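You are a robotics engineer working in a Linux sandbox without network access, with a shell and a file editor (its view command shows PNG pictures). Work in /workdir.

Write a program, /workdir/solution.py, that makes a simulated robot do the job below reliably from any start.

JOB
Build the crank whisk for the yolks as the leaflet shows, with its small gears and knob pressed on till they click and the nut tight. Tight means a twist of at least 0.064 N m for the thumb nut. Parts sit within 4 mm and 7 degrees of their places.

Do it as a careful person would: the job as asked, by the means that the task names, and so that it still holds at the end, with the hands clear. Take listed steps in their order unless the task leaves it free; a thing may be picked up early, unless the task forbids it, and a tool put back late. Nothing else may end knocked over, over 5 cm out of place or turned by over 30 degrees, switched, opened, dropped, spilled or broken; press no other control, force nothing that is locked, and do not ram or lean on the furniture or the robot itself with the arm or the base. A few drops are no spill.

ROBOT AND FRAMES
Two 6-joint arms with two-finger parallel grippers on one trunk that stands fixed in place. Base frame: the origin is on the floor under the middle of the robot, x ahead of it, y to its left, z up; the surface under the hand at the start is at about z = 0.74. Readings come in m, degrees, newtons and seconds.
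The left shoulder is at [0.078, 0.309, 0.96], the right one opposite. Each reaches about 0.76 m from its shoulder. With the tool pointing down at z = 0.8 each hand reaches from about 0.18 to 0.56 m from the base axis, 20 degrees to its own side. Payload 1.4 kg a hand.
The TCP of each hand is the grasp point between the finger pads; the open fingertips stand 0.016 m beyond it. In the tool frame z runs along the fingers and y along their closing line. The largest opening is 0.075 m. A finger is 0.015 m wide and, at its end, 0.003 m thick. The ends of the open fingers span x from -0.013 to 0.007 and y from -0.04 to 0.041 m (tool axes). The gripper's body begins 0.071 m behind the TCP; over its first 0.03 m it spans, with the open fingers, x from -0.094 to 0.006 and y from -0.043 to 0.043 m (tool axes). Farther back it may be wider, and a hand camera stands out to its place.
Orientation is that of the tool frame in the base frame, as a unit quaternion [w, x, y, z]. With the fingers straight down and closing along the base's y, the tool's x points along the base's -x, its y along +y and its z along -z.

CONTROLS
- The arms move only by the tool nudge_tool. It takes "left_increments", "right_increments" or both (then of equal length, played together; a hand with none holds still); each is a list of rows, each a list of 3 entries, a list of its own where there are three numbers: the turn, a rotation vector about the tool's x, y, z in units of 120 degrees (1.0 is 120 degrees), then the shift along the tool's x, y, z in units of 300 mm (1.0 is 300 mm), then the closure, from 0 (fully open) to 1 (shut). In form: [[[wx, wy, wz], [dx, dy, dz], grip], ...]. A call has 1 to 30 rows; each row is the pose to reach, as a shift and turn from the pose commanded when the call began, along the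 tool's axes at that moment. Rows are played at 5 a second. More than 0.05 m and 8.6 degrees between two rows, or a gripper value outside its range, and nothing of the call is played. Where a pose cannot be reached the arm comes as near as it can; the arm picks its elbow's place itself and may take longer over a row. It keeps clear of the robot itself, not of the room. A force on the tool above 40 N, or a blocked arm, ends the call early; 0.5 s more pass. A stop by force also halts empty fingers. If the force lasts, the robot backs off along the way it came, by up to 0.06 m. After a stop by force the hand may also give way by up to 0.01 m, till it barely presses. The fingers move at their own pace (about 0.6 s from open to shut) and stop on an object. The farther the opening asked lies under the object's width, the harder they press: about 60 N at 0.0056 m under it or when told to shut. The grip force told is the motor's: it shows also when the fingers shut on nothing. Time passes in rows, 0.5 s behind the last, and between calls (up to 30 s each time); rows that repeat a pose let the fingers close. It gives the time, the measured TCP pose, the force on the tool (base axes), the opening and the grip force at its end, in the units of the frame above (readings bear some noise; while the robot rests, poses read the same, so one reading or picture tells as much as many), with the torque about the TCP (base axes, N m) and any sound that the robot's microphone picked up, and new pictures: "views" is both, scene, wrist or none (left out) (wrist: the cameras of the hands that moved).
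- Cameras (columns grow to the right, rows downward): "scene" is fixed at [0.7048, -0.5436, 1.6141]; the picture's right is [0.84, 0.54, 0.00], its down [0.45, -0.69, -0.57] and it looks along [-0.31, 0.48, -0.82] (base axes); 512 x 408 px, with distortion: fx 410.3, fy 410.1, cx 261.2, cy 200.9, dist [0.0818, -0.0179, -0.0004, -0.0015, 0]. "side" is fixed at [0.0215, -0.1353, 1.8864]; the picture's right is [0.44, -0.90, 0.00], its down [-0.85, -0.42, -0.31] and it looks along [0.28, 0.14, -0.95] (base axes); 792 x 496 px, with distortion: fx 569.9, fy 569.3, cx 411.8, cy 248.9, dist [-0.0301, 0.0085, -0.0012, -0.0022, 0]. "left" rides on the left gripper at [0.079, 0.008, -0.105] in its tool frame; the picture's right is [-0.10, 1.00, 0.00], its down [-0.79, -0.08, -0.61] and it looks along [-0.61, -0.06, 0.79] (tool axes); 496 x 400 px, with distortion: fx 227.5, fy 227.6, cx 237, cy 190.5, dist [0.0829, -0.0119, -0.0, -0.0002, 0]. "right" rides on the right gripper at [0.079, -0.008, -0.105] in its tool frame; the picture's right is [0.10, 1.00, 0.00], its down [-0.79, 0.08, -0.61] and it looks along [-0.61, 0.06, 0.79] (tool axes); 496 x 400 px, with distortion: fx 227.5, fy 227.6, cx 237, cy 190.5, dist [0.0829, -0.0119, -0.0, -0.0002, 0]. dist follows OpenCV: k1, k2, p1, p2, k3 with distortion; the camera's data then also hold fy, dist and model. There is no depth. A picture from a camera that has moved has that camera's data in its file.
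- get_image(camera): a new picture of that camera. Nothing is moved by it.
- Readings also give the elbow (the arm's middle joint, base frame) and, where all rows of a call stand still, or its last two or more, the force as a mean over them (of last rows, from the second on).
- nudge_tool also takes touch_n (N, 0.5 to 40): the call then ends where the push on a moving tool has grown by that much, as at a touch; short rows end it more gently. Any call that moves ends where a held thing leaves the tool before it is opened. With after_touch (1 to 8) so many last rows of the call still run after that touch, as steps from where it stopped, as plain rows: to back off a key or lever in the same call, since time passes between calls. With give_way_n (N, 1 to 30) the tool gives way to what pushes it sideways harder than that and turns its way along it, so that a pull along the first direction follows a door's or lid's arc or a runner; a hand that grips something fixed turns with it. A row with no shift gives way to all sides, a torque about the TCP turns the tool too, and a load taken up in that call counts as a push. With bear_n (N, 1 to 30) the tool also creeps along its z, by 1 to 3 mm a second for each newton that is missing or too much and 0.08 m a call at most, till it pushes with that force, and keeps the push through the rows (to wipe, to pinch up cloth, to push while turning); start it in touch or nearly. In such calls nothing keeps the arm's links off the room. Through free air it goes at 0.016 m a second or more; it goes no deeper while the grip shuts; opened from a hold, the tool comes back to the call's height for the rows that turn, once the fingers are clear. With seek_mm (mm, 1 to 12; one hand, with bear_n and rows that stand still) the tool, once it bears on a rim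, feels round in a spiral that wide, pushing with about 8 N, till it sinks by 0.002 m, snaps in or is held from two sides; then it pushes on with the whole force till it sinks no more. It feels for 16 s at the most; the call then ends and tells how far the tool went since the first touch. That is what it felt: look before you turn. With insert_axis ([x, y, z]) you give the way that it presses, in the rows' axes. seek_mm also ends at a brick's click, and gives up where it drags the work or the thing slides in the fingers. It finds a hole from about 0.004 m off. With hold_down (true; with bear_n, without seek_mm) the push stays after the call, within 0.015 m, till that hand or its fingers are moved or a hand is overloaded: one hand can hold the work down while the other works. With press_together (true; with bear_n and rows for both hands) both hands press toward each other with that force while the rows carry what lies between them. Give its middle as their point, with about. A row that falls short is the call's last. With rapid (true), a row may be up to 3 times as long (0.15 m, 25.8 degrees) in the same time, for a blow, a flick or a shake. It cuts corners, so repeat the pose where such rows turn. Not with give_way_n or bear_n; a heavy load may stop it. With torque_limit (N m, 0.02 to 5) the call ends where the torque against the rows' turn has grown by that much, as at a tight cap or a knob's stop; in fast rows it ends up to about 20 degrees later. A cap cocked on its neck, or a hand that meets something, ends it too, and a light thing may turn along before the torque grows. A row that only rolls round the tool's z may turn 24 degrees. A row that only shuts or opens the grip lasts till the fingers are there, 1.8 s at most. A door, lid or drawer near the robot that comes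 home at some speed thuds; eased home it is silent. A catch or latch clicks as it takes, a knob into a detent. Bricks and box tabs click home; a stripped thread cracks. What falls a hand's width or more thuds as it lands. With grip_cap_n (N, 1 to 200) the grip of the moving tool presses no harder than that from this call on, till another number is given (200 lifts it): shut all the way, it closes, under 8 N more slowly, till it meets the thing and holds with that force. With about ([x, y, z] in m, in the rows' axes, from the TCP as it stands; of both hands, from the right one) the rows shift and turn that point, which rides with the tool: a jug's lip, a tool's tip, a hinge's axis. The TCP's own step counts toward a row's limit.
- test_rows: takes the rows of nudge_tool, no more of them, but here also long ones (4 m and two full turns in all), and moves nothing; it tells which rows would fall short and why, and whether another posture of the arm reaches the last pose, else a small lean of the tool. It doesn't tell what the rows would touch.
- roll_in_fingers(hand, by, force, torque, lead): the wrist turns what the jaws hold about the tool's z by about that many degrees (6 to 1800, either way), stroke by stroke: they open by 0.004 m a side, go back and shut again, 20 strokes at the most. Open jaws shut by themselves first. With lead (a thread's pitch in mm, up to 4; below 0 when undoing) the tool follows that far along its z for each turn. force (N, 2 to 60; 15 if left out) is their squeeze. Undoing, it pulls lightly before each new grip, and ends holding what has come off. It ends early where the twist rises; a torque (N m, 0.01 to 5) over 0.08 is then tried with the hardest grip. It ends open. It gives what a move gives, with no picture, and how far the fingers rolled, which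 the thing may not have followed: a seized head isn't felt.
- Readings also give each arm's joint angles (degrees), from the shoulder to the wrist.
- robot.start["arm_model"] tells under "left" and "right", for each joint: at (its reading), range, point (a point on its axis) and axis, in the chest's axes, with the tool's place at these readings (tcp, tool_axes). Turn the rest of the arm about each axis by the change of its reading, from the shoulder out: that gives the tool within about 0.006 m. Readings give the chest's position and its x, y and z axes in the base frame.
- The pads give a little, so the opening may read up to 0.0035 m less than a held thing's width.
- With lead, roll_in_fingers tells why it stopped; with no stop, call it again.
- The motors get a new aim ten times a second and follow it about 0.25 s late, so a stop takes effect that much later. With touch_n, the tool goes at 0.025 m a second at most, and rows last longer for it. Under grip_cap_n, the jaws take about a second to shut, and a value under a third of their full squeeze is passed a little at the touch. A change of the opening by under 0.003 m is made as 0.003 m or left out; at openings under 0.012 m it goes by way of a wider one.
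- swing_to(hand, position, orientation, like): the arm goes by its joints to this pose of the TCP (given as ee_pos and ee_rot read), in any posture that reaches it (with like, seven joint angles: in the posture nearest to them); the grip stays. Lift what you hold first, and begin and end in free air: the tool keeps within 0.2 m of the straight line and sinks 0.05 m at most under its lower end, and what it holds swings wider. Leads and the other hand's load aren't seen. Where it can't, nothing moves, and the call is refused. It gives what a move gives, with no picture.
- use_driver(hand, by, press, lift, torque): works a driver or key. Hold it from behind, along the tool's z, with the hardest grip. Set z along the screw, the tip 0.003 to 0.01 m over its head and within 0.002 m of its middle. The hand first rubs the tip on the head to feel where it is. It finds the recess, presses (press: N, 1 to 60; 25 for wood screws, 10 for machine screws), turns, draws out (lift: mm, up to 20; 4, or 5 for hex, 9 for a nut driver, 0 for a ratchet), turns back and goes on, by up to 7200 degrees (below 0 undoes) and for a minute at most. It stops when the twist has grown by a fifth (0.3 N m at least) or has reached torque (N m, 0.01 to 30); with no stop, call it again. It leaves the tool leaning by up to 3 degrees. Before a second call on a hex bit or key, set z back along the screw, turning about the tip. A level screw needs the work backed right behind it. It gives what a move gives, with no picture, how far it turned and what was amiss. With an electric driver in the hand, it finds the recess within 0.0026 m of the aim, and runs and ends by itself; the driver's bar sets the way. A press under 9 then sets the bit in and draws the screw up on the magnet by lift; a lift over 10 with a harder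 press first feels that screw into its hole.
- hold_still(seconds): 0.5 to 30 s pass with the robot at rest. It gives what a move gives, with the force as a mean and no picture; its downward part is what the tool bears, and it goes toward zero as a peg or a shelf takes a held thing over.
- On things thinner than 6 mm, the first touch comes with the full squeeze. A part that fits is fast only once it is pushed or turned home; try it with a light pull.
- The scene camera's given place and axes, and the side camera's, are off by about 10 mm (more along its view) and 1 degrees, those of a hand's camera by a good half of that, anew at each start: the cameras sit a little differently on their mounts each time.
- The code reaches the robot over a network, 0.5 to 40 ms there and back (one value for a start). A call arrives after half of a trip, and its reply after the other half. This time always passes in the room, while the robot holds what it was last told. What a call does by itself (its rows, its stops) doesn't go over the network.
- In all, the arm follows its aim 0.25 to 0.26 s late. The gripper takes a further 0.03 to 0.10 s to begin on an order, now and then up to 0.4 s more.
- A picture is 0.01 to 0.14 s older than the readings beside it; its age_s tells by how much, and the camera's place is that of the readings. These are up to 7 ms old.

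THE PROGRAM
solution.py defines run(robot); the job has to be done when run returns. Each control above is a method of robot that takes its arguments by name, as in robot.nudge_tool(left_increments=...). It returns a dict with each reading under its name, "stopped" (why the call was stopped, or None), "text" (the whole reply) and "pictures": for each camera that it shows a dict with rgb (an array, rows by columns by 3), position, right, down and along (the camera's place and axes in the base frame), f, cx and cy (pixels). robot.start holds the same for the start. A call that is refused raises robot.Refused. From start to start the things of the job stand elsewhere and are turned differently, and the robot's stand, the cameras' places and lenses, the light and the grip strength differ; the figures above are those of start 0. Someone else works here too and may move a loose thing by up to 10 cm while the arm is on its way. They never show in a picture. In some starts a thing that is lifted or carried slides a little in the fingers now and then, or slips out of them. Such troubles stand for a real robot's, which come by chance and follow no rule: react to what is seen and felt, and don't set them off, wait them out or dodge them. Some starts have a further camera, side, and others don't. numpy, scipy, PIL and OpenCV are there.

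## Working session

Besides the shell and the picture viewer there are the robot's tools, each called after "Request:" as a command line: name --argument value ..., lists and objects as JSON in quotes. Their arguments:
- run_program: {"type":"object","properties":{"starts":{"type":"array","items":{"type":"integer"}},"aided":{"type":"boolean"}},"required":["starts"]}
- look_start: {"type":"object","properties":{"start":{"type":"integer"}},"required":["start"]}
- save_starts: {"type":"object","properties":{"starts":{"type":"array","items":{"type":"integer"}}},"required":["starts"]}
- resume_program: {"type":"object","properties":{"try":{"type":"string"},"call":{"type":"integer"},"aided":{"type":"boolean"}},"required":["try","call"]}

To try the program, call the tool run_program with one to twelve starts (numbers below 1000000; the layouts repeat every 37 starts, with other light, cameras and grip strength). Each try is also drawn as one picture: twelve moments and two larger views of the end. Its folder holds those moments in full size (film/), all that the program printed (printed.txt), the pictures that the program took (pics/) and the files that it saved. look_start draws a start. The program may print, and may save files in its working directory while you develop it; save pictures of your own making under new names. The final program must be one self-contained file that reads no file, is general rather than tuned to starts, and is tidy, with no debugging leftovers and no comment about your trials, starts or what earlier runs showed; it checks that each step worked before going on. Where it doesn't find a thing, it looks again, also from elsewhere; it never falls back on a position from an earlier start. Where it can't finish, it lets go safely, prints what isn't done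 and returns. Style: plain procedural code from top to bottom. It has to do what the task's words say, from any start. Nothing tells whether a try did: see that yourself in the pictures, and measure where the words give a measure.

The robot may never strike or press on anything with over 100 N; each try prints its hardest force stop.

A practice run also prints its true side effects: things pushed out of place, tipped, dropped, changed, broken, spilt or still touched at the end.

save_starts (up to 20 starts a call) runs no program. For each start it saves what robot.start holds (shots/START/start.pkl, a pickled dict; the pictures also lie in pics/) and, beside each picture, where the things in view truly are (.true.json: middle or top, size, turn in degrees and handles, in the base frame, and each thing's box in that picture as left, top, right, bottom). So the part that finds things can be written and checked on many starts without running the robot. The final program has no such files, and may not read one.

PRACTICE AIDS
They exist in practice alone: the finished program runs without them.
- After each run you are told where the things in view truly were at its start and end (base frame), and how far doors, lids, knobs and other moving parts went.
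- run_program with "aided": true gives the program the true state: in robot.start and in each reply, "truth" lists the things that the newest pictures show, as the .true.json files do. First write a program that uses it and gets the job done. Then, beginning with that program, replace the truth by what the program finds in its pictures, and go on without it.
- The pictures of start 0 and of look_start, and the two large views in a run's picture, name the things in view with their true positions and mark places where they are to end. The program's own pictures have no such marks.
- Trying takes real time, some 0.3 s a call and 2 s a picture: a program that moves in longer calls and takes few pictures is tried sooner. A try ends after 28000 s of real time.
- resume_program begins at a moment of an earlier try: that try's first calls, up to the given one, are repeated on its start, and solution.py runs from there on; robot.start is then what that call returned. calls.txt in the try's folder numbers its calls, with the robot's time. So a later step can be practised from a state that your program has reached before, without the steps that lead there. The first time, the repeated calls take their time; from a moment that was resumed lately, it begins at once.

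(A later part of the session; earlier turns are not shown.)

Request:
run_program --starts '[74,75,77,78,79,91,92,93,95,97]' --aided true

```text
start 74: the program ran to its end; ended at 3137 s after 2213 calls; force stops 0; side effects: none; picture: runs/040_start74/film.png
truly, at the start (base frame, m): beating bowl middle [0.359, 0.053, 0.784], turned -85.0 degrees; wire beater middle [0.257, 0.521, 0.755], turned -172.0 degrees; wire beater middle [0.485, 0.121, 0.755], turned 7.0 degrees; gear lid middle [0.435, 0.416, 0.789], turned -136.0 degrees; drive gear middle [0.558, -0.351, 0.771], turned 93.0 degrees; gear cover middle [0.332, -0.27, 0.767], turned 175.0 degrees; crank arm middle [0.227, -0.049, 0.75], turned 41.0 degrees; small gear middle [0.444, -0.137, 0.758], turned -70.0 degrees; small gear middle [0.322, -0.158, 0.758], turned 130.0 degrees; thumb nut middle [0.356, -0.38, 0.754], turned 8.0 degrees; crank knob middle [0.384, -0.028, 0.752], turned -107.0 degrees; gear board middle [0.384, -0.239, 0.745], turned -94.0 degrees; beater board middle [0.348, 0.352, 0.753], turned -94.0 degrees
truly, at the end (base frame, m): beating bowl middle [0.359, 0.053, 0.784], turned -85.0 degrees; wire beater middle [0.341, 0.073, 0.796], turned -124.0 degrees; wire beater middle [0.345, 0.031, 0.796], turned 58.0 degrees; gear lid middle [0.357, 0.08, 0.857], turned -85.0 degrees; drive gear middle [0.384, 0.056, 0.859], turned 145.0 degrees; gear cover middle [0.359, 0.054, 0.85], turned -84.0 degrees; crank arm middle [0.365, 0.04, 0.878], turned -141.0 degrees; small gear middle [0.346, 0.031, 0.842], turned -28.0 degrees; small gear middle [0.341, 0.073, 0.842], turned -152.0 degrees; thumb nut middle [0.384, 0.056, 0.893], turned 149.0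 degrees; crank knob middle [0.338, 0.019, 0.891], turned -122.0 degrees; beater board middle [0.348, 0.352, 0.753], turned -94.0 degrees; gear board middle [0.384, -0.239, 0.745], turned -94.0 degrees

start 75: the program ran to its end; ended at 2635 s after 2041 calls; force stops 0; side effects: none; picture: runs/040_start75/film.png
truly, at the start (base frame, m): beating bowl middle [0.448, 0.18, 0.784], turned -90.0 degrees; wire beater middle [0.385, 0.33, 0.763], turned -52.0 degrees; wire beater middle [0.498, 0.318, 0.755], turned 114.0 degrees; gear lid middle [0.464, 0.582, 0.789], turned -121.0 degrees; drive gear middle [0.583, -0.228, 0.776], turned -87.0 degrees; gear cover middle [0.328, -0.139, 0.767], turned 59.0 degrees; crank arm middle [0.596, 0.23, 0.75], turned 154.0 degrees; small gear middle [0.419, 0.002, 0.758], turned 6.0 degrees; small gear middle [0.347, 0.231, 0.748], turned 96.0 degrees; thumb nut middle [0.407, 0.073, 0.747], turned -14.0 degrees; crank knob middle [0.557, -0.032, 0.762], turned 161.0 degrees; beater board middle [0.482, 0.467, 0.753], turned -71.0 degrees; gear board middle [0.478, -0.132, 0.745], turned -100.0 degrees
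truly, at the end (base frame, m): beating bowl middle [0.344, -0.327, 0.784], turned 28.0 degrees; wire beater middle [0.333, -0.351, 0.796], turned 20.0 degrees; wire beater middle [0.37, -0.33, 0.796], turned 43.0 degrees; gear lid middle [0.32, -0.339, 0.857], turned 29.0 degrees; drive gear middle [0.331, -0.304, 0.859], turned -122.0 degrees; gear cover middle [0.343, -0.326, 0.85], turned 29.0 degrees; crank arm middle [0.354, -0.315, 0.878], turned -26.0 degrees; small gear middle [0.333, -0.351, 0.842], turned 136.0 degrees; small gear middle [0.369, -0.329, 0.842], turned 90.0 degrees; thumb nut middle [0.332, -0.304, 0.893], turned -67.0 degrees; crank knob middle [0.384, -0.329, 0.891], turned 155.0 degrees; beater board middle [0.482, 0.467, 0.753], turned -71.0 degrees

start 77: the program ran to its end; ended at 2416 s after 1925 calls; force stops 0; side effects: none; picture: runs/040_start77/film.png
truly, at the start (base frame, m): beating bowl middle [0.548, 0.13, 0.784], turned -90.0 degrees; wire beater middle [0.402, 0.479, 0.756], turned 70.0 degrees; wire beater middle [0.41, 0.073, 0.755], turned -133.0 degrees; gear lid middle [0.625, 0.431, 0.789], turned -61.0 degrees; drive gear middle [0.496, -0.319, 0.773], turned 104.0 degrees; gear cover middle [0.668, -0.064, 0.767], turned 109.0 degrees; crank arm middle [0.67, 0.119, 0.75], turned 123.0 degrees; small gear middle [0.526, 0.014, 0.748], turned 8.0 degrees; small gear middle [0.467, -0.04, 0.758], turned -150.0 degrees; thumb nut middle [0.51, -0.151, 0.757], turned -44.0 degrees; crank knob middle [0.708, -0.412, 0.752], turned -60.0 degrees; beater board middle [0.552, 0.397, 0.753], turned -107.0 degrees; gear board middle [0.583, -0.17, 0.745], turned -89.0 degrees
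truly, at the end (base frame, m): beating bowl middle [0.448, 0.19, 0.784], turned 149.0 degrees; wire beater middle [0.439, 0.215, 0.796], turned 90.0 degrees; wire beater middle [0.474, 0.193, 0.796], turned 137.0 degrees; gear lid middle [0.47, 0.176, 0.857], turned 147.0 degrees; drive gear middle [0.434, 0.169, 0.859], turned -153.0 degrees; gear cover middle [0.448, 0.191, 0.85], turned 146.0 degrees; crank arm middle [0.432, 0.194, 0.878], turned 94.0 degrees; small gear middle [0.439, 0.216, 0.842], turned 15.0 degrees; small gear middle [0.474, 0.193, 0.842], turned 66.0 degrees; thumb nut middle [0.434, 0.169, 0.893], turned 23.0 degrees; crank knob middle [0.43, 0.227, 0.891], turned 67.0 degrees; beater board middle [0.552, 0.397, 0.753], turned -107.0 degrees

start 78: the program ran to its end; ended at 2397 s after 1541 calls; force stops 0; side effects: none; picture: runs/040_start78/film.png
truly, at the start (base frame, m): beating bowl middle [0.436, 0.098, 0.784], turned -75.0 degrees; wire beater middle [0.541, 0.296, 0.765], turned -163.0 degrees; wire beater middle [0.237, 0.436, 0.755], turned 160.0 degrees; gear lid middle [0.538, 0.434, 0.789], turned -172.0 degrees; drive gear middle [0.52, -0.377, 0.766], turned 177.0 degrees; gear cover middle [0.503, -0.076, 0.767], turned 90.0 degrees; crank arm middle [0.258, 0.076, 0.75], turned 18.0 degrees; small gear middle [0.242, -0.269, 0.758], turned 79.0 degrees; small gear middle [0.414, -0.256, 0.758], turned -148.0 degrees; thumb nut middle [0.306, -0.312, 0.753], turned 88.0 degrees; crank knob middle [0.252, -0.053, 0.762], turned -121.0 degrees; gear board middle [0.388, -0.171, 0.745], turned -92.0 degrees; beater board middle [0.442, 0.355, 0.753], turned -84.0 degrees
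truly, at the end (base frame, m): beating bowl middle [0.408, 0.103, 0.784], turned -178.0 degrees; wire beater middle [0.389, 0.082, 0.762], turned -105.0 degrees; wire beater middle [0.387, 0.12, 0.796], turned 18.0 degrees; gear lid middle [0.538, 0.434, 0.789], turned -172.0 degrees; drive gear middle [0.52, -0.377, 0.766], turned 177.0 degrees; gear cover middle [0.503, -0.076, 0.767], turned 90.0 degrees; crank arm middle [0.258, 0.076, 0.75], turned 18.0 degrees; small gear middle [0.242, -0.269, 0.758], turned 79.0 degrees; small gear middle [0.414, -0.256, 0.758], turned -148.0 degrees; thumb nut middle [0.306, -0.312, 0.753], turned 88.0 degrees; crank knob middle [0.292, -0.118, 0.762], turned 45.0 degrees; beater board middle [0.442, 0.355, 0.753], turned -84.0 degrees; gear board middle [0.388, -0.171, 0.745], turned -92.0 degrees
Not done: no beater is to be seen
Not done: not fitted: beater, lid, small gear, small gear, drive gear, cover, crank, nut, knob

start 79: the program ran to its end; ended at 2161 s after 1718 calls; force stops 0; side effects: none; picture: runs/040_start79/film.png
truly, at the start (base frame, m): beating bowl middle [0.481, 0.041, 0.784], turned -101.0 degrees; wire beater middle [0.361, 0.344, 0.765], turned 75.0 degrees; wire beater middle [0.273, 0.039, 0.754], turned -134.0 degrees; gear lid middle [0.554, 0.358, 0.789], turned -169.0 degrees; drive gear middle [0.619, -0.39, 0.773], turned -179.0 degrees; gear cover middle [0.563, -0.21, 0.767], turned 100.0 degrees; crank arm middle [0.284, -0.312, 0.757], turned -63.0 degrees; small gear middle [0.539, -0.106, 0.748], turned 30.0 degrees; small gear middle [0.307, -0.054, 0.748], turned 127.0 degrees; thumb nut middle [0.344, -0.413, 0.757], turned 42.0 degrees;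 crank knob middle [0.388, -0.33, 0.762], turned -171.0 degrees; gear board middle [0.444, -0.271, 0.745], turned -81.0 degrees; beater board middle [0.451, 0.305, 0.753], turned -106.0 degrees
truly, at the end (base frame, m): beating bowl middle [0.42, 0.058, 0.784], turned 88.0 degrees; wire beater middle [0.437, 0.078, 0.796], turned 79.0 degrees; wire beater middle [0.436, 0.036, 0.796], turned 65.0 degrees; gear lid middle [0.42, 0.031, 0.857], turned 90.0 degrees; drive gear middle [0.394, 0.058, 0.859], turned -105.0 degrees; gear cover middle [0.42, 0.058, 0.85], turned 89.0 degrees; crank arm middle [0.415, 0.072, 0.878], turned 33.0 degrees; small gear middle [0.436, 0.036, 0.842], turned -7.0 degrees; small gear middle [0.436, 0.078, 0.842], turned -22.0 degrees; thumb nut middle [0.395, 0.057, 0.893], turned 39.0 degrees; crank knob middle [0.443, 0.09, 0.891], turned -125.0 degrees; beater board middle [0.451, 0.305, 0.753], turned -106.0 degrees; gear board middle [0.444, -0.271, 0.745], turned -81.0 degrees

start 91: the program ran to its end; ended at 2413 s after 1884 calls; force stops 0; side effects: none; picture: runs/040_start91/film.png
truly, at the start (base frame, m): beating bowl middle [0.359, 0.158, 0.784], turned -96.0 degrees; wire beater middle [0.47, 0.292, 0.755], turned -95.0 degrees; wire beater middle [0.269, 0.4, 0.764], turned -106.0 degrees; gear lid middle [0.472, 0.477, 0.789], turned -79.0 degrees; drive gear middle [0.527, -0.264, 0.774], turned -135.0 degrees; gear cover middle [0.528, -0.017, 0.767], turned -96.0 degrees; crank arm middle [0.387, -0.009, 0.76], turned -55.0 degrees; small gear middle [0.221, 0.007, 0.748], turned -166.0 degrees; small gear middle [0.23, 0.063, 0.748], turned -58.0 degrees; thumb nut middle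 [0.555, -0.176, 0.757], turned -159.0 degrees; crank knob middle [0.214, -0.212, 0.752], turned -69.0 degrees; beater board middle [0.39, 0.482, 0.753], turned -91.0 degrees; gear board middle [0.428, -0.126, 0.745], turned -86.0 degrees
truly, at the end (base frame, m): beating bowl middle [0.36, 0.159, 0.784], turned -96.0 degrees; wire beater middle [0.343, 0.14, 0.796], turned 69.0 degrees; wire beater middle [0.347, 0.182, 0.796], turned 57.0 degrees; gear lid middle [0.363, 0.186, 0.857], turned -96.0 degrees; drive gear middle [0.386, 0.157, 0.859], turned -15.0 degrees; gear cover middle [0.362, 0.161, 0.85], turned -97.0 degrees; crank arm middle [0.364, 0.145, 0.878], turned -150.0 degrees; small gear middle [0.343, 0.141, 0.842], turned 48.0 degrees; small gear middle [0.347, 0.182, 0.842], turned 132.0 degrees; thumb nut middle [0.385, 0.157, 0.893], turned -144.0 degrees; crank knob middle [0.335, 0.128, 0.891], turned -166.0 degrees; beater board middle [0.39, 0.482, 0.753], turned -91.0 degrees

start 92: the program ran to its end; ended at 2393 s after 1897 calls; force stops 0; side effects: none; picture: runs/040_start92/film.png
truly, at the start (base frame, m): beating bowl middle [0.554, 0.251, 0.784], turned -96.0 degrees; wire beater middle [0.408, 0.305, 0.755], turned 140.0 degrees; wire beater middle [0.443, 0.604, 0.758], turned -98.0 degrees; gear lid middle [0.648, 0.508, 0.789], turned -101.0 degrees; drive gear middle [0.464, -0.254, 0.772], turned 84.0 degrees; gear cover middle [0.684, -0.18, 0.766], turned -58.0 degrees; crank arm middle [0.419, 0.135, 0.75], turned 6.0 degrees; small gear middle [0.682, -0.027, 0.758], turned 141.0 degrees; small gear middle [0.51, -0.023, 0.758], turned 107.0 degrees; thumb nut middle [0.448, -0.051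, 0.757], turned 91.0 degrees; crank knob middle [0.52, 0.126, 0.752], turned 18.0 degrees
truly, at the end (base frame, m): beating bowl middle [0.484, 0.223, 0.784], turned 150.0 degrees; wire beater middle [0.51, 0.226, 0.796], turned 111.0 degrees; wire beater middle [0.473, 0.247, 0.796], turned 131.0 degrees; gear lid middle [0.506, 0.209, 0.857], turned 150.0 degrees; drive gear middle [0.471, 0.2, 0.859], turned -167.0 degrees; gear cover middle [0.484, 0.221, 0.85], turned 149.0 degrees; crank arm middle [0.468, 0.225, 0.878], turned 96.0 degrees; small gear middle [0.473, 0.247, 0.842], turned -14.0 degrees; small gear middle [0.51, 0.226, 0.842], turned 143.0 degrees; thumb nut middle [0.471, 0.2, 0.893], turned 126.0 degrees; crank knob middle [0.465, 0.258, 0.891], turned 125.0 degrees

start 93: the program ran to its end; ended at 2488 s after 1888 calls; force stops 0; side effects: none; picture: runs/040_start93/film.png
truly, at the start (base frame, m): beating bowl middle [0.522, 0.11, 0.784], turned -91.0 degrees; wire beater middle [0.358, 0.329, 0.755], turned -175.0 degrees; wire beater middle [0.438, 0.255, 0.755], turned -40.0 degrees; gear lid middle [0.58, 0.374, 0.789], turned 24.0 degrees; drive gear middle [0.397, -0.315, 0.772], turned -19.0 degrees; gear cover middle [0.628, -0.063, 0.766], turned -15.0 degrees; crank arm middle [0.394, -0.073, 0.76], turned 116.0 degrees; small gear middle [0.698, -0.237, 0.75], turned 118.0 degrees; small gear middle [0.324, 0.013, 0.748], turned 114.0 degrees; thumb nut middle [0.501, -0.285, 0.757], turned -3.0 degrees; crank knob middle [0.669, -0.313, 0.752], turned 38.0 degrees; beater board middle [0.511, 0.447, 0.753], turned -70.0 degrees
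truly, at the end (base frame, m): beating bowl middle [0.413, 0.1, 0.784], turned 154.0 degrees; wire beater middle [0.402, 0.124, 0.796], turned 112.0 degrees; wire beater middle [0.44, 0.105, 0.796], turned 22.0 degrees; gear lid middle [0.438, 0.088, 0.857], turned 154.0 degrees; drive gear middle [0.402, 0.078, 0.859], turned 109.0 degrees; gear cover middle [0.414, 0.1, 0.85], turned 153.0 degrees; crank arm middle [0.398, 0.103, 0.878], turned 100.0 degrees; small gear middle [0.44, 0.105, 0.842], turned -92.0 degrees; small gear middle [0.402, 0.124, 0.842], turned -70.0 degrees; thumb nut middle [0.403, 0.077, 0.893], turned 76.0 degrees; crank knob middle [0.393, 0.136, 0.891], turned 93.0 degrees; beater board middle [0.511, 0.447, 0.753], turned -70.0 degrees

start 95: the program ran to its end; ended at 2213 s after 1751 calls; force stops 0; side effects: none; picture: runs/040_start95/film.png
truly, at the start (base frame, m): beating bowl middle [0.435, 0.151, 0.784], turned -87.0 degrees; wire beater middle [0.366, 0.33, 0.756], turned -180.0 degrees; wire beater middle [0.206, 0.13, 0.752], turned -80.0 degrees; gear lid middle [0.409, 0.562, 0.789], turned -4.0 degrees; drive gear middle [0.545, -0.269, 0.776], turned 64.0 degrees; gear cover middle [0.472, -0.071, 0.767], turned 143.0 degrees; crank arm middle [0.266, -0.079, 0.758], turned 72.0 degrees; small gear middle [0.302, 0.017, 0.758], turned -154.0 degrees; small gear middle [0.288, 0.171, 0.748], turned -175.0 degrees; thumb nut middle [0.344, -0.115, 0.757], turned 121.0 degrees; crank knob middle [0.437, -0.286, 0.752], turned -81.0 degrees; gear board middle [0.423, -0.126, 0.745], turned -96.0 degrees; whisk leaflet middle [0.729, 0.149, 0.873], turned -91.0 degrees
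truly, at the end (base frame, m): beating bowl middle [0.408, 0.101, 0.784], turned -176.0 degrees; wire beater middle [0.387, 0.115, 0.796], turned 20.0 degrees; wire beater middle [0.429, 0.117, 0.796], turned 95.0 degrees; gear lid middle [0.435, 0.101, 0.857], turned -178.0 degrees; drive gear middle [0.409, 0.075, 0.859], turned 107.0 degrees; gear cover middle [0.409, 0.099, 0.85], turned -178.0 degrees; crank arm middle [0.394, 0.094, 0.878], turned 127.0 degrees; small gear middle [0.387, 0.115, 0.842], turned 39.0 degrees; small gear middle [0.429, 0.117, 0.842], turned -177.0 degrees; thumb nut middle [0.409, 0.075, 0.893], turned 148.0 degrees; crank knob middle [0.374, 0.121, 0.891], turned 47.0 degrees; beater board middle [0.459, 0.472, 0.753], turned -87.0 degrees

start 97: the program ran to its end; ended at 2148 s after 1712 calls; force stops 0; side effects: none; picture: runs/040_start97/film.png
truly, at the start (base frame, m): beating bowl middle [0.392, 0.13, 0.784], turned -77.0 degrees; wire beater middle [0.332, 0.245, 0.755], turned 80.0 degrees; wire beater middle [0.607, 0.186, 0.755], turned -119.0 degrees; gear lid middle [0.46, 0.496, 0.789], turned -175.0 degrees; drive gear middle [0.553, -0.239, 0.776], turned -58.0 degrees; gear cover middle [0.539, -0.075, 0.767], turned 167.0 degrees; crank arm middle [0.253, -0.128, 0.757], turned 0.0 degrees; small gear middle [0.271, -0.062, 0.758], turned -79.0 degrees; small gear middle [0.364, -0.064, 0.758], turned 48.0 degrees; thumb nut middle [0.249, 0.022, 0.747], turned -176.0 degrees; crank knob middle [0.4, -0.386, 0.752], turned 64.0 degrees; gear board middle [0.43, -0.176, 0.745], turned -85.0 degrees; beater board middle [0.391, 0.434, 0.753], turned -85.0 degrees
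truly, at the end (base frame, m): beating bowl middle [0.375, 0.073, 0.784], turned -176.0 degrees; wire beater middle [0.394, 0.09, 0.796], turned -86.0 degrees; wire beater middle [0.353, 0.088, 0.796], turned 93.0 degrees; gear lid middle [0.401, 0.074, 0.857], turned -178.0 degrees; drive gear middle [0.375, 0.048, 0.859], turned -18.0 degrees; gear cover middle [0.375, 0.073, 0.85], turned -178.0 degrees; crank arm middle [0.36, 0.068, 0.878], turned 127.0 degrees; small gear middle [0.353, 0.088, 0.842], turned 13.0 degrees; small gear middle [0.394, 0.09, 0.842], turned -96.0 degrees; thumb nut middle [0.375, 0.048, 0.893], turned 136.0 degrees; crank knob middle [0.339, 0.094, 0.891], turned -147.0 degrees; beater board middle [0.391, 0.434, 0.753], turned -85.0 degrees; gear board middle [0.43, -0.176, 0.745], turned -85.0 degrees
```

```bash
cd /workdir; N=10 ./B 040 | cut -c1-230; W=200 ./L 040_start78 200 | head -90
```

```text
== 040_start74 [2213 930s]
[876 652s] TROUBLE the beater is not in the fingers ['place_part', 'fetch', 'pick']
[2092 898s] BARRED right [  64.   13.   46. -106.  -46.  -32.] -0.007 0.222 right hand would fall short: row 4, 5, 6, 7 (row 4: the arm would meet the robot's body; short
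[2156 916s] cover twist 1.527 1.39
[2173 923s] lid twist 2.28 0.827
[2205 930s] lid twist -0.889 0.917
== 040_start75 [2041 478s]
[330 201s] TROUBLE the whisk is not where it was ['place_part', 'line_up', 'hover_over']
[351 213s] find whisk [ 72.84 -69.27   0.15]
[976 335s] BARRED left [-77.  44.  -4. -92.  38.  88.] 0.027 0.024 left hand would fall short: row 1 (row 1: the arm would meet the other arm; short by 0.023 m and 5.0 de
[978 335s] BARRED left [-77.  44.  -4. -92.  37.  88.] 0.027 0.023 left hand would fall short: row 1 (row 1: the arm would meet the other arm; short by 0.022 m and 5.0 de
[992 337s] BARRED left [-77.  44.  -4. -92.  38.  88.] 0.027 0.033 left hand would fall short: row 1, 2 (row 1: the arm would meet the other arm; short by 0.024 m and 5.0
[994 338s] BARRED left [-77.  44.  -5. -92.  38.  88.] 0.027 0.033 left hand would fall short: row 1 (row 1: the arm would meet the other arm; short by 0.023 m and 5.0 de
[1986 465s] cover twist 0.102 1.526
[2001 472s] lid twist 2.275 0.958
[2029 478s] lid twist 0.483 1.02
== 040_start77 [1925 422s]
[1543 333s] RESYNC right [ 0.61 -2.39 12.27] [-0.29 -0.95 -0.22] [ 0.26 -0.6   1.09 -0.93 -0.15 -0.12]
[1545 333s] TROUBLE the knob is no longer where it was ['place_part', 'fetch', 'pick']
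[1578 343s] TROUBLE something is in the way to the knob ['place_part', 'fetch', 'pick']
[1607 352s] TROUBLE something is in the way to the knob ['place_part', 'fetch', 'pick']
[1620 356s] TROUBLE the right arm was stopped on its way: stopped in row 9 (right hand): the arm was blocked ['place_part', 'fetch', 'inspect', 'close_views', 'peer', 'tr
[1661 366s] TROUBLE the fingers do not get round the knob ['place_part', 'fetch', 'pick']
[1791 387s] RESYNC right [ -6.59   5.85 -12.53] [ 2.67  0.53 -0.37] [ 0.09 -0.12  0.18 -1.46 -0.43  0.02]
[1868 408s] cover twist -0.513 1.569
[1887 415s] lid twist -2.035 0.882
[1917 422s] lid twist 0.289 0.865
== 040_start78 [1541 732s]
[177 153s] BARRED left [-71.  50. -12. -73. -16. -84.] 0.012 0.082 left hand would fall short: row 8, 9, 10, 11, 12, 13 (row 8: the arm would meet the robot's body; short
[540 218s] TROUBLE the left hand was stopped: stopped in row 1 (left hand): the held thing left the tool ['place_part', 'aim', 'settle']
[658 269s] REACH left [-80.  37.  -0. -54.  36. -75.] 0.025 0.045 [-81.  38.   0. -55.  37. -77.]
[830 327s] RESYNC left [11.91  4.25 -1.43] [ 0.72 -1.51  0.97] [-0.69 -0.47 -1.44  2.65  0.01 -1.38]
[1507 731s] TROUBLE no beater is to be seen ['place_part', 'fetch', 'loose']
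[1509 731s] TROUBLE no beater is to be seen ['place_part', 'fetch', 'loose']
[1511 731s] TROUBLE no beater is to be seen ['place_part', 'fetch', 'loose']
[1513 731s] TROUBLE no beater is to be seen ['place_part', 'fetch', 'loose']
[1515 731s] TROUBLE no beater is to be seen ['place_part', 'fetch', 'loose']
[1517 731s] TROUBLE no beater is to be seen ['place_part', 'fetch', 'loose']
== 040_start79 [1718 392s]
[164 138s] BARRED left [-62.  34.  16. -58. -10. -66.] 0.007 0.173 left hand would fall short: row 19, 20, 21, 22, 23 (row 19: the arm would meet the robot's body; short 
[1685 386s] cover twist -1.366 1.527
[1704 391s] lid twist 0.602 0.83
== 040_start91 [1884 409s]
[718 239s] BARRED right [ 61.  27.  19. -52.  26.  90.] 0.005 0.199 right hand would fall short: row 15, 16, 17, 18, 19 (row 15: the arm would meet the robot's body; shor
[720 239s] BARRED right [ 65.  32.  15. -49.  14.  85.] 0.017 0.179 right hand would fall short: row 2, 3, 4, 5, 6, 7 (row 2: the arm would meet the robot's body; short b
[796 264s] TROUBLE the small gear cannot be brought home as it is held ['place_part', 'line_up']
[804 264s]   > nudge heard: thud | stopped in row 15 (right hand): the held thing left the tool
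[804 264s] TROUBLE the right arm was stopped on its way: stopped in row 15 (right hand): the held thing left the tool ['recover', 'put_aside', 'put', 'go_to', 'travel']
[1849 404s] cover twist 1.076 1.358
[1874 409s] lid twist 0.052 0.775
== 040_start92 [1897 398s]
[1844 386s] cover twist -0.91 1.538
[1859 392s] lid twist 3.739 0.93
[1887 398s] lid twist -0.603 0.845
== 040_start93 [1888 483s]
[1823 472s] cover twist -0.6 1.575
[1838 477s] lid twist -2.88 0.74
[1874 482s] lid twist -0.764 0.879
== 040_start95 [1751 448s]
[140 18s] BARRED right [ 80.  27.  20. -52. -46.  56.] 0.01 0.104 right hand would fall short: row 7, 8, 9, 10, 11, 12 (row 7: the arm would meet the robot's body; short 
[187 203s] BARRED right [ 75.  35.   9. -64. -13.  22.] 0.006 0.093 right hand would fall short: row 11, 12, 13, 14, 15 (row 11: the arm would meet the robot's body; shor
[189 203s] BARRED right [ 72.  34.  10. -65.  -9.  30.] 0.011 0.113 right hand would fall short: row 1, 2, 3, 4, 5, 6, 7, 8, 9, 10, 11, 12, 13, 14, 15 (row 1: the arm wou
[1724 443s] cover twist -0.04 1.519
[1739 448s] lid twist 0.174 0.835
== 040_start97 [1712 398s]
[177 167s] BARRED right [ 61.  26.  23. -58.  20.  79.] 0.017 0.219 right hand would fall short: row 14, 15, 16, 17, 18, 19, 20 (row 14: the arm would meet the robot's bo
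[179 167s] BARRED right [ 61.  21.  29. -65.  21.  84.] 0.018 0.229 right hand would fall short: row 2, 3, 4, 5, 6, 7, 8, 9 (row 2: the arm would meet the robot's body; s
[181 167s] BARRED right [ 59.  27.  25. -62.  22.  91.] 0.02 0.24 right hand would fall short: row 2, 3, 4, 5, 6, 7 (row 2: the arm would meet the robot's body; short by 
[1129 321s] BARRED left [-66.  52. -16. -20.  -1. -74.] 0.013 0.14 left hand would fall short: row 10, 11, 12, 13, 14 (row 10: the arm would meet the robot's body; short 
[1661 387s] cover twist 0.106 1.534
[1674 392s] lid twist -2.612 0.814
[1702 398s] lid twist -1.233 0.801
== 040_start78
[205 162s] inspect knob [0.47, 0.62] trust 0.618 moved [1.41 1.02 0.16] tilt 82.134
[227 164s] seek 0.17 [] {'knob': ['k1.51']}
[235 165s] inspect cover [1.37] trust 1.368 moved [0.41 -0.08 0.49] tilt 7.832
[243 168s] inspect bowl [1.25, 1.25] trust 1.247 moved [-0.24 0.11 0.07] tilt 0.124
[243 170s] place 0.323 0.323 [0.4 0.1] 180.0
[249 172s] inspect crank [1.27, 1.27] trust 1.266 moved [0.37 -0.32 0.01] tilt 0.016
[253 172s] in sight 1.0
[253 173s] hover bowl 1.342 [0.95 1.08 0.39]
[262 173s] gripped bowl gap 4.2 59.8 off [-0.79 0.16 -1.15]
[272 173s] put bowl [1.18 0.45 0.44] gap 4.2
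[282 177s] inspect bowl [1.26, 1.33] trust 1.329 moved [-0.23 -1.9 -0.27] tilt 0.131
[288 178s] inspect beater [1.48] trust 1.479 moved [-0.38 -1.61 1.03] tilt 105.375
[288 189s] plan beater left direct inf cost 7.722 lean -84 take 0.555 own 3.174 stage
[294 189s] inspect lid [1.34] trust 1.34 moved [0.07 -0.19 0.35] tilt 0.299
[300 189s] in sight 1.0
[300 190s] hover beater 1.528 [1.39 2.11 -2.23]
[313 190s] gripped beater gap 4.7 59.5 off [-0.92 -0.39 -1.32]
[323 190s] put beater [-0. -0.6 -0.76] gap 4.7
[333 191s] inspect beater [1.39] trust 1.391 moved [-0.89 0.39 -0.17] tilt 106.254
[333 194s] plan beater left direct 15.271 cost 13.742 lean -60 take 0.461 own 2.479 stage
[337 194s] in sight 1.0
[337 194s] hover beater 1.286 [-0.62 -0.76 -0.76]
[348 194s] gripped beater gap 4.4 60.1 off [-0.73 -0.33 -0.63]
[358 195s] put beater [-0.09 -0.07 -1.15] gap 4.4
[368 195s] inspect beater [1.3] trust 1.3 moved [-1.19 2.16 0.86] tilt 105.249
[368 198s] plan beater left direct 19.284 cost 15.168 lean 84 take 1.965 own 4.321 stage
[374 201s] inspect beater [0.99, 1.06] trust 1.062 moved [0.09 -2.36 0.35] tilt 105.214
[380 201s] in sight 1.0
[380 201s] hover beater 1.224 [-0.58 -0.48 -0.24]
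[395 202s] gripped beater gap 4.6 60.8 off [0.35 0.04 0.1 ]
[407 202s] put beater [-0.23 0.67 0.59] gap 4.6
[417 203s] inspect beater [1.02, 1.23] trust 1.234 moved [0.25 -3.58 -1.06] tilt 105.63
[417 206s] plan beater left direct 25.928 cost 17.844 lean 84 take 1.03 own 4.321 stage
[421 206s] in sight 1.0
[421 206s] hover beater 1.123 [0.93 0.47 -0.51]
[436 206s] gripped beater gap 4.7 60.5 off [0.83 0.28 0.01]
[446 206s] put beater [0.42 0.06 -0.13] gap 4.7
[456 208s] inspect beater [1.22, 1.36] trust 1.363 moved [-1.37 -2.27 -1.33] tilt 106.985
[456 210s] plan beater left direct 32.269 cost 19.749 lean 78 take 1.478 own 3.909 stage
[460 211s] in sight 1.0
[460 211s] hover beater 1.309 [1.09 0.65 -0.57]
[477 211s] gripped beater gap 4.7 60.0 off [-1.52 -0.31 1.03]
[487 211s] put beater [-0.48 -0.35 -0.4 ] gap 4.7
[497 212s] inspect beater [0.76, 1.28] trust 1.281 moved [-8.79 -0.74 1.11] tilt 103.961
[497 214s] plan beater left direct 6.628 cost 6.628 lean 78 take 1.341 own 4.199 
[503 214s] in sight 1.0
[503 215s] hover beater 1.381 [2. -0.98 -1.66]
[514 215s] gripped beater gap 4.0 60.4 off [0.92 -0.27 0.58]
[524 216s] base bowl 1.241 [0.76 -0.03 0.39] [[-0.0, -0.0, 0.0], [-0.1, -0.0, 0.1]]
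[524 217s] hold beater 1.598 [0.14 -0.42 2.67 3.5 1.21 0.39]
[524 217s] room [15.13 15.12] [6.85] 0.831
[534 217s] CHECKPOINT over beater
[538 218s] base bowl 1.013 [-0.04 0.26 1.46] [[0.1, -0.1, 0.0], [-0.3, -0.3, 0.3]]
[538 218s] hold beater 1.229 [0.03 0.01 0.1 -0.11 0.36 0.21]
[538 218s] change [0.07 -0.35 -0.04 0.41 -0.12 -1.39]
[540 218s] > nudge stopped in row 1 (left hand): the held thing left the tool; the commanded pose is now the measured one
[540 218s] TROUBLE the left hand was stopped: stopped in row 1 (left hand): the held thing left the tool; the commanded pose is now the measured one ['attempt', 'fit_part', 'place_part', 'aim', 'settl
[560 228s] seek 0.17 ['beater'] {'beater': ['b0.71', 'b0.00']}
[622 268s] seek 2 ['beater'] {'beater': ['b0.56', 'b0.00', 'b0.00', 'b0.00', 'b0.55', 'b0.00', 'b0.00', 'b0.00', 'b0.00']}
[658 269s] > nudge left hand out of reach, approached as far as the arm can: row 21 (row 21: the arm would meet the robot's body; short by 0.004 m and 2.0 degrees)
[658 269s] REACH left [-80. 37. -0. -54. 36. -75.] 0.025 0.045 [-81. 38. 0. -55. 37. -77.]
[690 312s] seek 2 [] {'beater': ['b0.00', 'b0.00', 'b0.00', 'b0.00', 'b0.00', 'b0.54', 'b0.00', 'b0.00', 'b0.51']}
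[696 313s] inspect crank [1.27, 1.27] trust 1.266 moved [0.34 0.68 0.04] tilt 0.043
[706 317s] inspect beater [1.13, 1.23] trust 1.226 moved [-0.99 3.78 -0.83] tilt 106.353
[706 319s] plan beater left direct 27.847 cost 10.786 lean 78 take 1.151 own 3.909 stage
[710 319s] in sight 1.0
[710 320s] hover beater 1.41 [0.98 -0.48 -0.31]
[723 320s] gripped beater gap 4.6 60.0 off [0.02 0.07 0.01]
[735 320s] put beater [0.19 -0.29 -0.07] gap 4.6
[745 321s] inspect beater [1.29, 1.35] trust 1.353 moved [-2.22 -0.91 -0.08] tilt 105.125
[745 322s] plan beater left direct 7.736 cost 7.736 lean 78 take 1.883 own 3.561 
[751 322s] in sight 1.0
[751 323s] hover beater 1.429 [0.53 0.27 -0.71]
[768 323s] gripped beater gap 4.6 59.7 off [0.56 1.07 1.28]
[778 324s] base bowl 0.943 [-0.38 0.2 -1.15] [[-0.9, -0.5, 0.6], [0.2, 0.1, 0.1]]
[778 324s] hold beater 1.481 [0.93 1.03 2.87 3.82 -1.22 0.37]
[778 325s] room [18.26 18.56] [5.02] 0.858
[792 325s] CHECKPOINT over beater
[796 326s] base bowl 0.905 [-0.03 -0.32 -0.5 ] [[-0.4, 0.9, -0.2], [0.3, 0.2, 0.1]]
[796 326s] hold beater 1.086 [-0.17 -0.42 0.4 0.23 -0.63 0.21]
[796 326s] change [-0.24 -0.22 0.05 -0.55 -0.34 0.23]
[816 326s] sink -1.0 0.208 [0.28 -0.23]
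[822 327s] base bowl 0.871 [0.35 0.57 0.41] [[-0.5, 0.1, -0.2], [0.2, -0.2, -0.0]]
[822 327s] hold beater 1.022 [-0.14 0.23 0.55 0.52 0.32 0.53]
[822 327s] insert error [1.16 0.63 0.57 0. ]
[830 327s] RESYNC left [11.91 4.25 -1.43] [0.72 -1.51 0.97] [-0.69 -0.47 -1.44 2.65 0.01 -1.38]
[839 328s] base bowl 0.988 [-0.32 -0.7 0.11] [[0.4, -0.4, 0.4], [-0.1, -0.1, 0.4]]
[839 328s] sight beater 1.046 [20.38 -17.5 5.57]
[839 329s] check beater True [1.63 -1.43 2.49 0. ]
```

```bash
cd /workdir && W=170 ./L 040_start74 170 | grep -v "base \|hold \|change\|in sight\|CHECK\|hover" | head -60; W=170 ./L 040_start77 1520 | grep -v "base \|hold \|change\|in sight\|CHECK" | head -50
```

```text
== 040_start74
[173 192s] inspect drive gear [1.65, 1.79] trust 1.789 moved [-0.05 0.2 0.1 ] tilt 11.256
[179 194s] inspect small gear [2.11, 2.11] trust 2.112 moved [0.64 -0.08 0.01] tilt 0.023
[185 195s] inspect nut [1.06, 1.05] trust 1.055 moved [0.51 -0.26 -0.02] tilt 36.084
[191 196s] inspect cover [1.33] trust 1.332 moved [0.44 0.23 -0.13] tilt 0.052
[206 197s] gripped beater gap 4.5 60.3 off [0.77 -0.04 -0.35]
[216 197s] put beater [0.99 -0.25 0.29] gap 4.5
[226 197s] inspect beater [1.42] trust 1.417 moved [-0.17 0.11 -0.98] tilt 105.898
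[226 200s] plan beater right direct 5.909 cost 5.909 lean 66 take 1.408 own 3.09 
[251 200s] gripped beater gap 4.8 59.7 off [0.27 -0.56 0.71]
[261 203s] room [16.34 16.34] [4.46] 1.464
[293 205s] sink -1.0 0.211 [0.07 -0.79]
[299 206s] insert error [2.49 -0.77 1.14 0. ]
[313 207s] sight beater 1.013 [22.64 -16.07 5.94]
[313 207s] check beater True [1.64 -1.06 0.8 0. ]
[321 209s] inspect beater [0.21, 0.41] trust 0.414 moved [11.86 -8.31 3.24] tilt 101.642
[333 221s] seek 0.17 ['beater'] {'beater': ['b0.72', 'b0.00', 'b0.00', 'b0.00']}
[397 266s] seek 2 [] {'beater': ['b0.00', 'b0.00', 'b0.93', 'b0.00', 'b0.00', 'b0.51', 'b0.51', 'b0.00']}
[403 268s] inspect beater [0.68, 0.67] trust 0.679 moved [0.95 -2.58 0.52] tilt 105.711
[415 286s] seek 0.17 ['beater'] {'beater': ['b0.70', 'b0.51', 'b0.55', 'b0.00']}
[481 330s] seek 2 ['beater'] {'beater': ['b0.54', 'b0.00', 'b0.00', 'b0.00', 'b0.00', 'b0.00', 'b0.00', 'b0.00']}
[549 388s] seek 2 [] {'beater': ['b0.58', 'b0.69', 'b0.54', 'b0.00', 'b0.69', 'b0.64', 'b0.00', 'b0.00', 'b0.00']}
[555 390s] inspect beater [0.29, 0.39] trust 0.386 moved [-2.14 11.58 -18.67] tilt 95.62
[564 410s] seek 0.17 ['beater'] {'beater': ['b0.00', 'b0.50', 'b0.51']}
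[630 459s] seek 2 ['beater'] {'beater': ['b0.63', 'b0.55', 'b0.00', 'b0.00', 'b0.00', 'b0.54', 'b0.61', 'b0.61']}
[696 510s] seek 2 [] {'beater': ['b0.46', 'b0.00', 'b0.00', 'b0.00', 'b0.00', 'b0.57', 'b0.00', 'b0.00', 'b0.00']}
[702 513s] inspect beater [0.24, 0.51] trust 0.51 moved [2.22 -7.18 10.39] tilt 134.985
[711 545s] seek 0.17 ['beater'] {'beater': ['b0.64', 'b0.00', 'b0.00', 'b0.56', 'b0.58', 'b0.59', 'b0.45', 'b0.54', 'b0.00']}
[775 596s] seek 2 ['beater'] {'beater': ['b0.52', 'b0.00', 'b0.00', 'b0.00', 'b0.00', 'b0.00', 'b0.00', 'b0.51', 'b0.00']}
[849 643s] seek 2 [] {'beater': ['b0.48', 'b0.48', 'b0.00', 'b0.00', 'b0.00', 'b0.00', 'b0.00', 'b0.00', 'b0.00']}
[855 645s] inspect beater [0.18, 0.81] trust 0.812 moved [7.52 4.71 1.54] tilt 104.328
[855 647s] plan beater left direct inf cost 14.306 lean 108 take 0.449 own 4.787 stage
[861 652s] inspect lid [1.29, 1.29] trust 1.292 moved [-0.01 -0.04 -0.01] tilt 0.282
[876 652s] gripped beater gap 0.0 46.1 off [0.09 -0.5 -0.13]
[876 652s] TROUBLE the beater is not in the fingers ['attempt', 'fit_part', 'place_part', 'fetch', 'pick']
[894 682s] seek 0.17 ['beater'] {'beater': ['b0.52', 'b0.00', 'b0.60', 'b0.00', 'b0.46', 'b0.54']}
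[954 717s] seek 2 [] {'beater': ['b0.83', 'b0.56', 'b0.84', 'b0.62', 'b0.00', 'b0.40', 'b0.60', 'b0.51']}
[960 722s] inspect lid [1.27, 1.27] trust 1.275 moved [0.06 0.38 0.33] tilt 0.223
[966 724s] inspect beater [0.85, 0.89] trust 0.895 moved [-0.04 -2.41 1.48] tilt 104.635
[972 725s] inspect beater [0.95, 0.99] trust 0.986 moved [-0.89 6.37 -1.97] tilt 107.6
[972 728s] plan beater left direct inf cost 11.017 lean -84 take 2.251 own 4.447 stage
[987 729s] gripped beater gap 4.3 60.1 off [0.53 0.21 -0.62]
[999 729s] put beater [-0. 0.31 -1.33] gap 4.3
[1009 730s] inspect beater [0.63, 1.15] trust 1.153 moved [1.32 -4.16 0.33] tilt 106.376
[1009 733s] plan beater left direct 10.036 cost 10.036 lean 78 take 2.675 own 3.584 
[1022 733s] gripped beater gap 4.6 59.8 off [-0.46 -0.03 0.31]
[1032 735s] room [7.67 7.67] [6.28] 0.986
[1078 739s] sink -1.0 -0.201 [0.95 -0.1 ]
[1084 741s] insert error [1.45 -1.58 0.37 0. ]
[1094 742s] sight beater 0.938 [-20.46 -15.14 4.81]
[1094 742s] check beater True [1.01 -2.19 0.43 0. ]
[1100 743s] inspect lid [1.31] trust 1.309 moved [-0.11 -0.26 -0.66] tilt 0.247
[1100 754s] plan lid left direct 2.017 cost 2.017 lean 18 take 0.465 own 1.054 
[1121 755s] gripped lid gap 9.0 59.9 off [0.33 -0.12 0.21]
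[1131 757s] room [39.57 33.55] [12.] 0.495
[1165 761s] sink 1.0 1.584 [0.46 0.23]
[1171 762s] insert error [1.65 0.36 0.65 1.07]
[1183 763s] sight lid 1.192 [-1.22 0.24 76.64]
[1183 763s] check lid True [1.24 -1.36 0.23 1.74]
[1189 765s] inspect small gear [1.85, 1.87] trust 1.868 moved [-0.73 0.54 -0.06] tilt 0.015
== 040_start77
[1523 323s] sight nut 1.098 [-1.11 24.91 67.95]
[1530 328s] crank twist 0.928 [('beating', 149.0), ('gear li', 147.0), ('gear co', 146.0), ('crank a', 93.0), ('thumb n', 22.0)]
[1538 329s] inspect knob [1.06, 1.16] trust 1.165 moved [1.9 -0.82 -0.28] tilt 81.048
[1538 332s] plan knob right direct 19.152 cost 11.831 lean 66 take 14.986 own 3.757 stage
[1543 333s] RESYNC right [0.61 -2.39 12.27] [-0.29 -0.95 -0.22] [0.26 -0.6 1.09 -0.93 -0.15 -0.12]
[1545 333s] hover knob 0.261 [-3.54 -0.01 -1.28]
[1545 333s] TROUBLE the knob is no longer where it was ['attempt', 'fit_part', 'place_part', 'fetch', 'pick']
[1558 338s] crank twist 0.448 [('beating', 149.0), ('gear li', 147.0), ('gear co', 146.0), ('crank a', 93.0), ('thumb n', 22.0)]
[1568 339s] inspect knob [1.31, 1.31] trust 1.31 moved [-2.14 0.09 0.19] tilt 80.58
[1568 342s] plan knob right direct 11.351 cost 9.103 lean 66 take 7.18 own 3.757 stage
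[1574 343s] hover knob 1.283 [4.86 -0.16 1.58]
[1578 343s] held up at 0.008 [2.62 -0.82 19.01]
[1578 343s] TROUBLE something is in the way to the knob ['attempt', 'fit_part', 'place_part', 'fetch', 'pick']
[1593 348s] crank twist 1.993 [('beating', 149.0), ('gear li', 147.0), ('gear co', 146.0), ('crank a', 93.0), ('thumb n', 22.0)]
[1601 348s] inspect knob [1.35, 1.35] trust 1.353 moved [1.33 1.37 -0.01] tilt 80.543
[1601 351s] plan knob right direct 10.165 cost 8.417 lean 66 take 6.0 own 3.757 stage
[1605 352s] hover knob 1.317 [5.87 -2.4 2.26]
[1607 352s] held up at 0.025 [2.92 0.16 35.28]
[1607 352s] TROUBLE something is in the way to the knob ['attempt', 'fit_part', 'place_part', 'fetch', 'pick']
[1618 356s] crank twist 0.623 [('beating', 149.0), ('gear li', 147.0), ('gear co', 146.0), ('crank a', 93.0), ('thumb n', 22.0)]
[1620 356s] > nudge stopped in row 9 (right hand): the arm was blocked; the commanded pose is now the measured one
[1620 356s] TROUBLE the right arm was stopped on its way: stopped in row 9 (right hand): the arm was blocked; the commanded pose is now the measured one ['attempt', 'fit_
[1629 361s] crank twist 0.454 [('beating', 149.0), ('gear li', 147.0), ('gear co', 146.0), ('crank a', 93.0), ('thumb n', 22.0)]
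[1637 362s] inspect knob [1.42, 1.43] trust 1.429 moved [-1.73 -0.78 -0.12] tilt 80.937
[1637 365s] plan knob right direct 22.637 cost 13.282 lean 66 take 18.468 own 3.757 stage
[1643 365s] hover knob 1.277 [6.91 -1.51 2.45]
[1661 366s] held up at 0 [3.21 -1.24 13.2 ]
[1661 366s] TROUBLE the fingers do not get round the knob ['attempt', 'fit_part', 'place_part', 'fetch', 'pick']
[1672 370s] crank twist 0.435 [('beating', 149.0), ('gear li', 147.0), ('gear co', 146.0), ('crank a', 93.0), ('thumb n', 22.0)]
[1680 371s] inspect knob [0.56, 0.67] trust 0.667 moved [3.41 -0.09 0.2 ] tilt 80.855
[1689 372s] seek 0.17 [] {'knob': ['k0.94']}
[1697 373s] inspect knob [1.48, 1.48] trust 1.476 moved [-0.61 -0.03 0.31] tilt 80.199
[1697 374s] plan knob right direct 10.274 cost 10.274 lean 54 take 6.076 own 3.697 
[1701 374s] hover knob 1.361 [3.54 -0.28 1.37]
[1716 374s] gripped knob gap 23.2 51.8 off [1.84 -0.71 3.65]
[1728 379s] room [46.99 44. ] [12.] 0.442
[1766 383s] sink 1.0 11.654 [2.39 2.64]
[1768 383s] sink 1.423 1.423 [-2.43 -3.09]
[1774 386s] insert error [0.39 2.38 0.24 0. ]
[1778 386s] > nudge stopped in row 9 (right hand): the arm was blocked; the commanded pose is now the measured one
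[1791 387s] RESYNC right [-6.59 5.85 -12.53] [2.67 0.53 -0.37] [0.09 -0.12 0.18 -1.46 -0.43 0.02]
[1795 390s] sight knob 1.648 [57.75 0.04 5.97]
[1812 390s] press 8 [-2.07 -0.29 -2.91]
[1814 390s] press 13 [-3.15 -0.52 -4.5 ]
[1816 390s] > nudge heard: snap
[1816 390s] press 17 [-4.71 -0.34 -6.34]
[1828 395s] sight knob 1.678 [58.07 -0.29 3.95]
[1828 395s] check knob True [0.3 0.65 0.87 0. ]
[1835 399s] crank twist 3.543 [('beating', 149.0), ('gear li', 146.0), ('gear co', 145.0), ('crank a', 95.0), ('thumb n', 22.0)]
```

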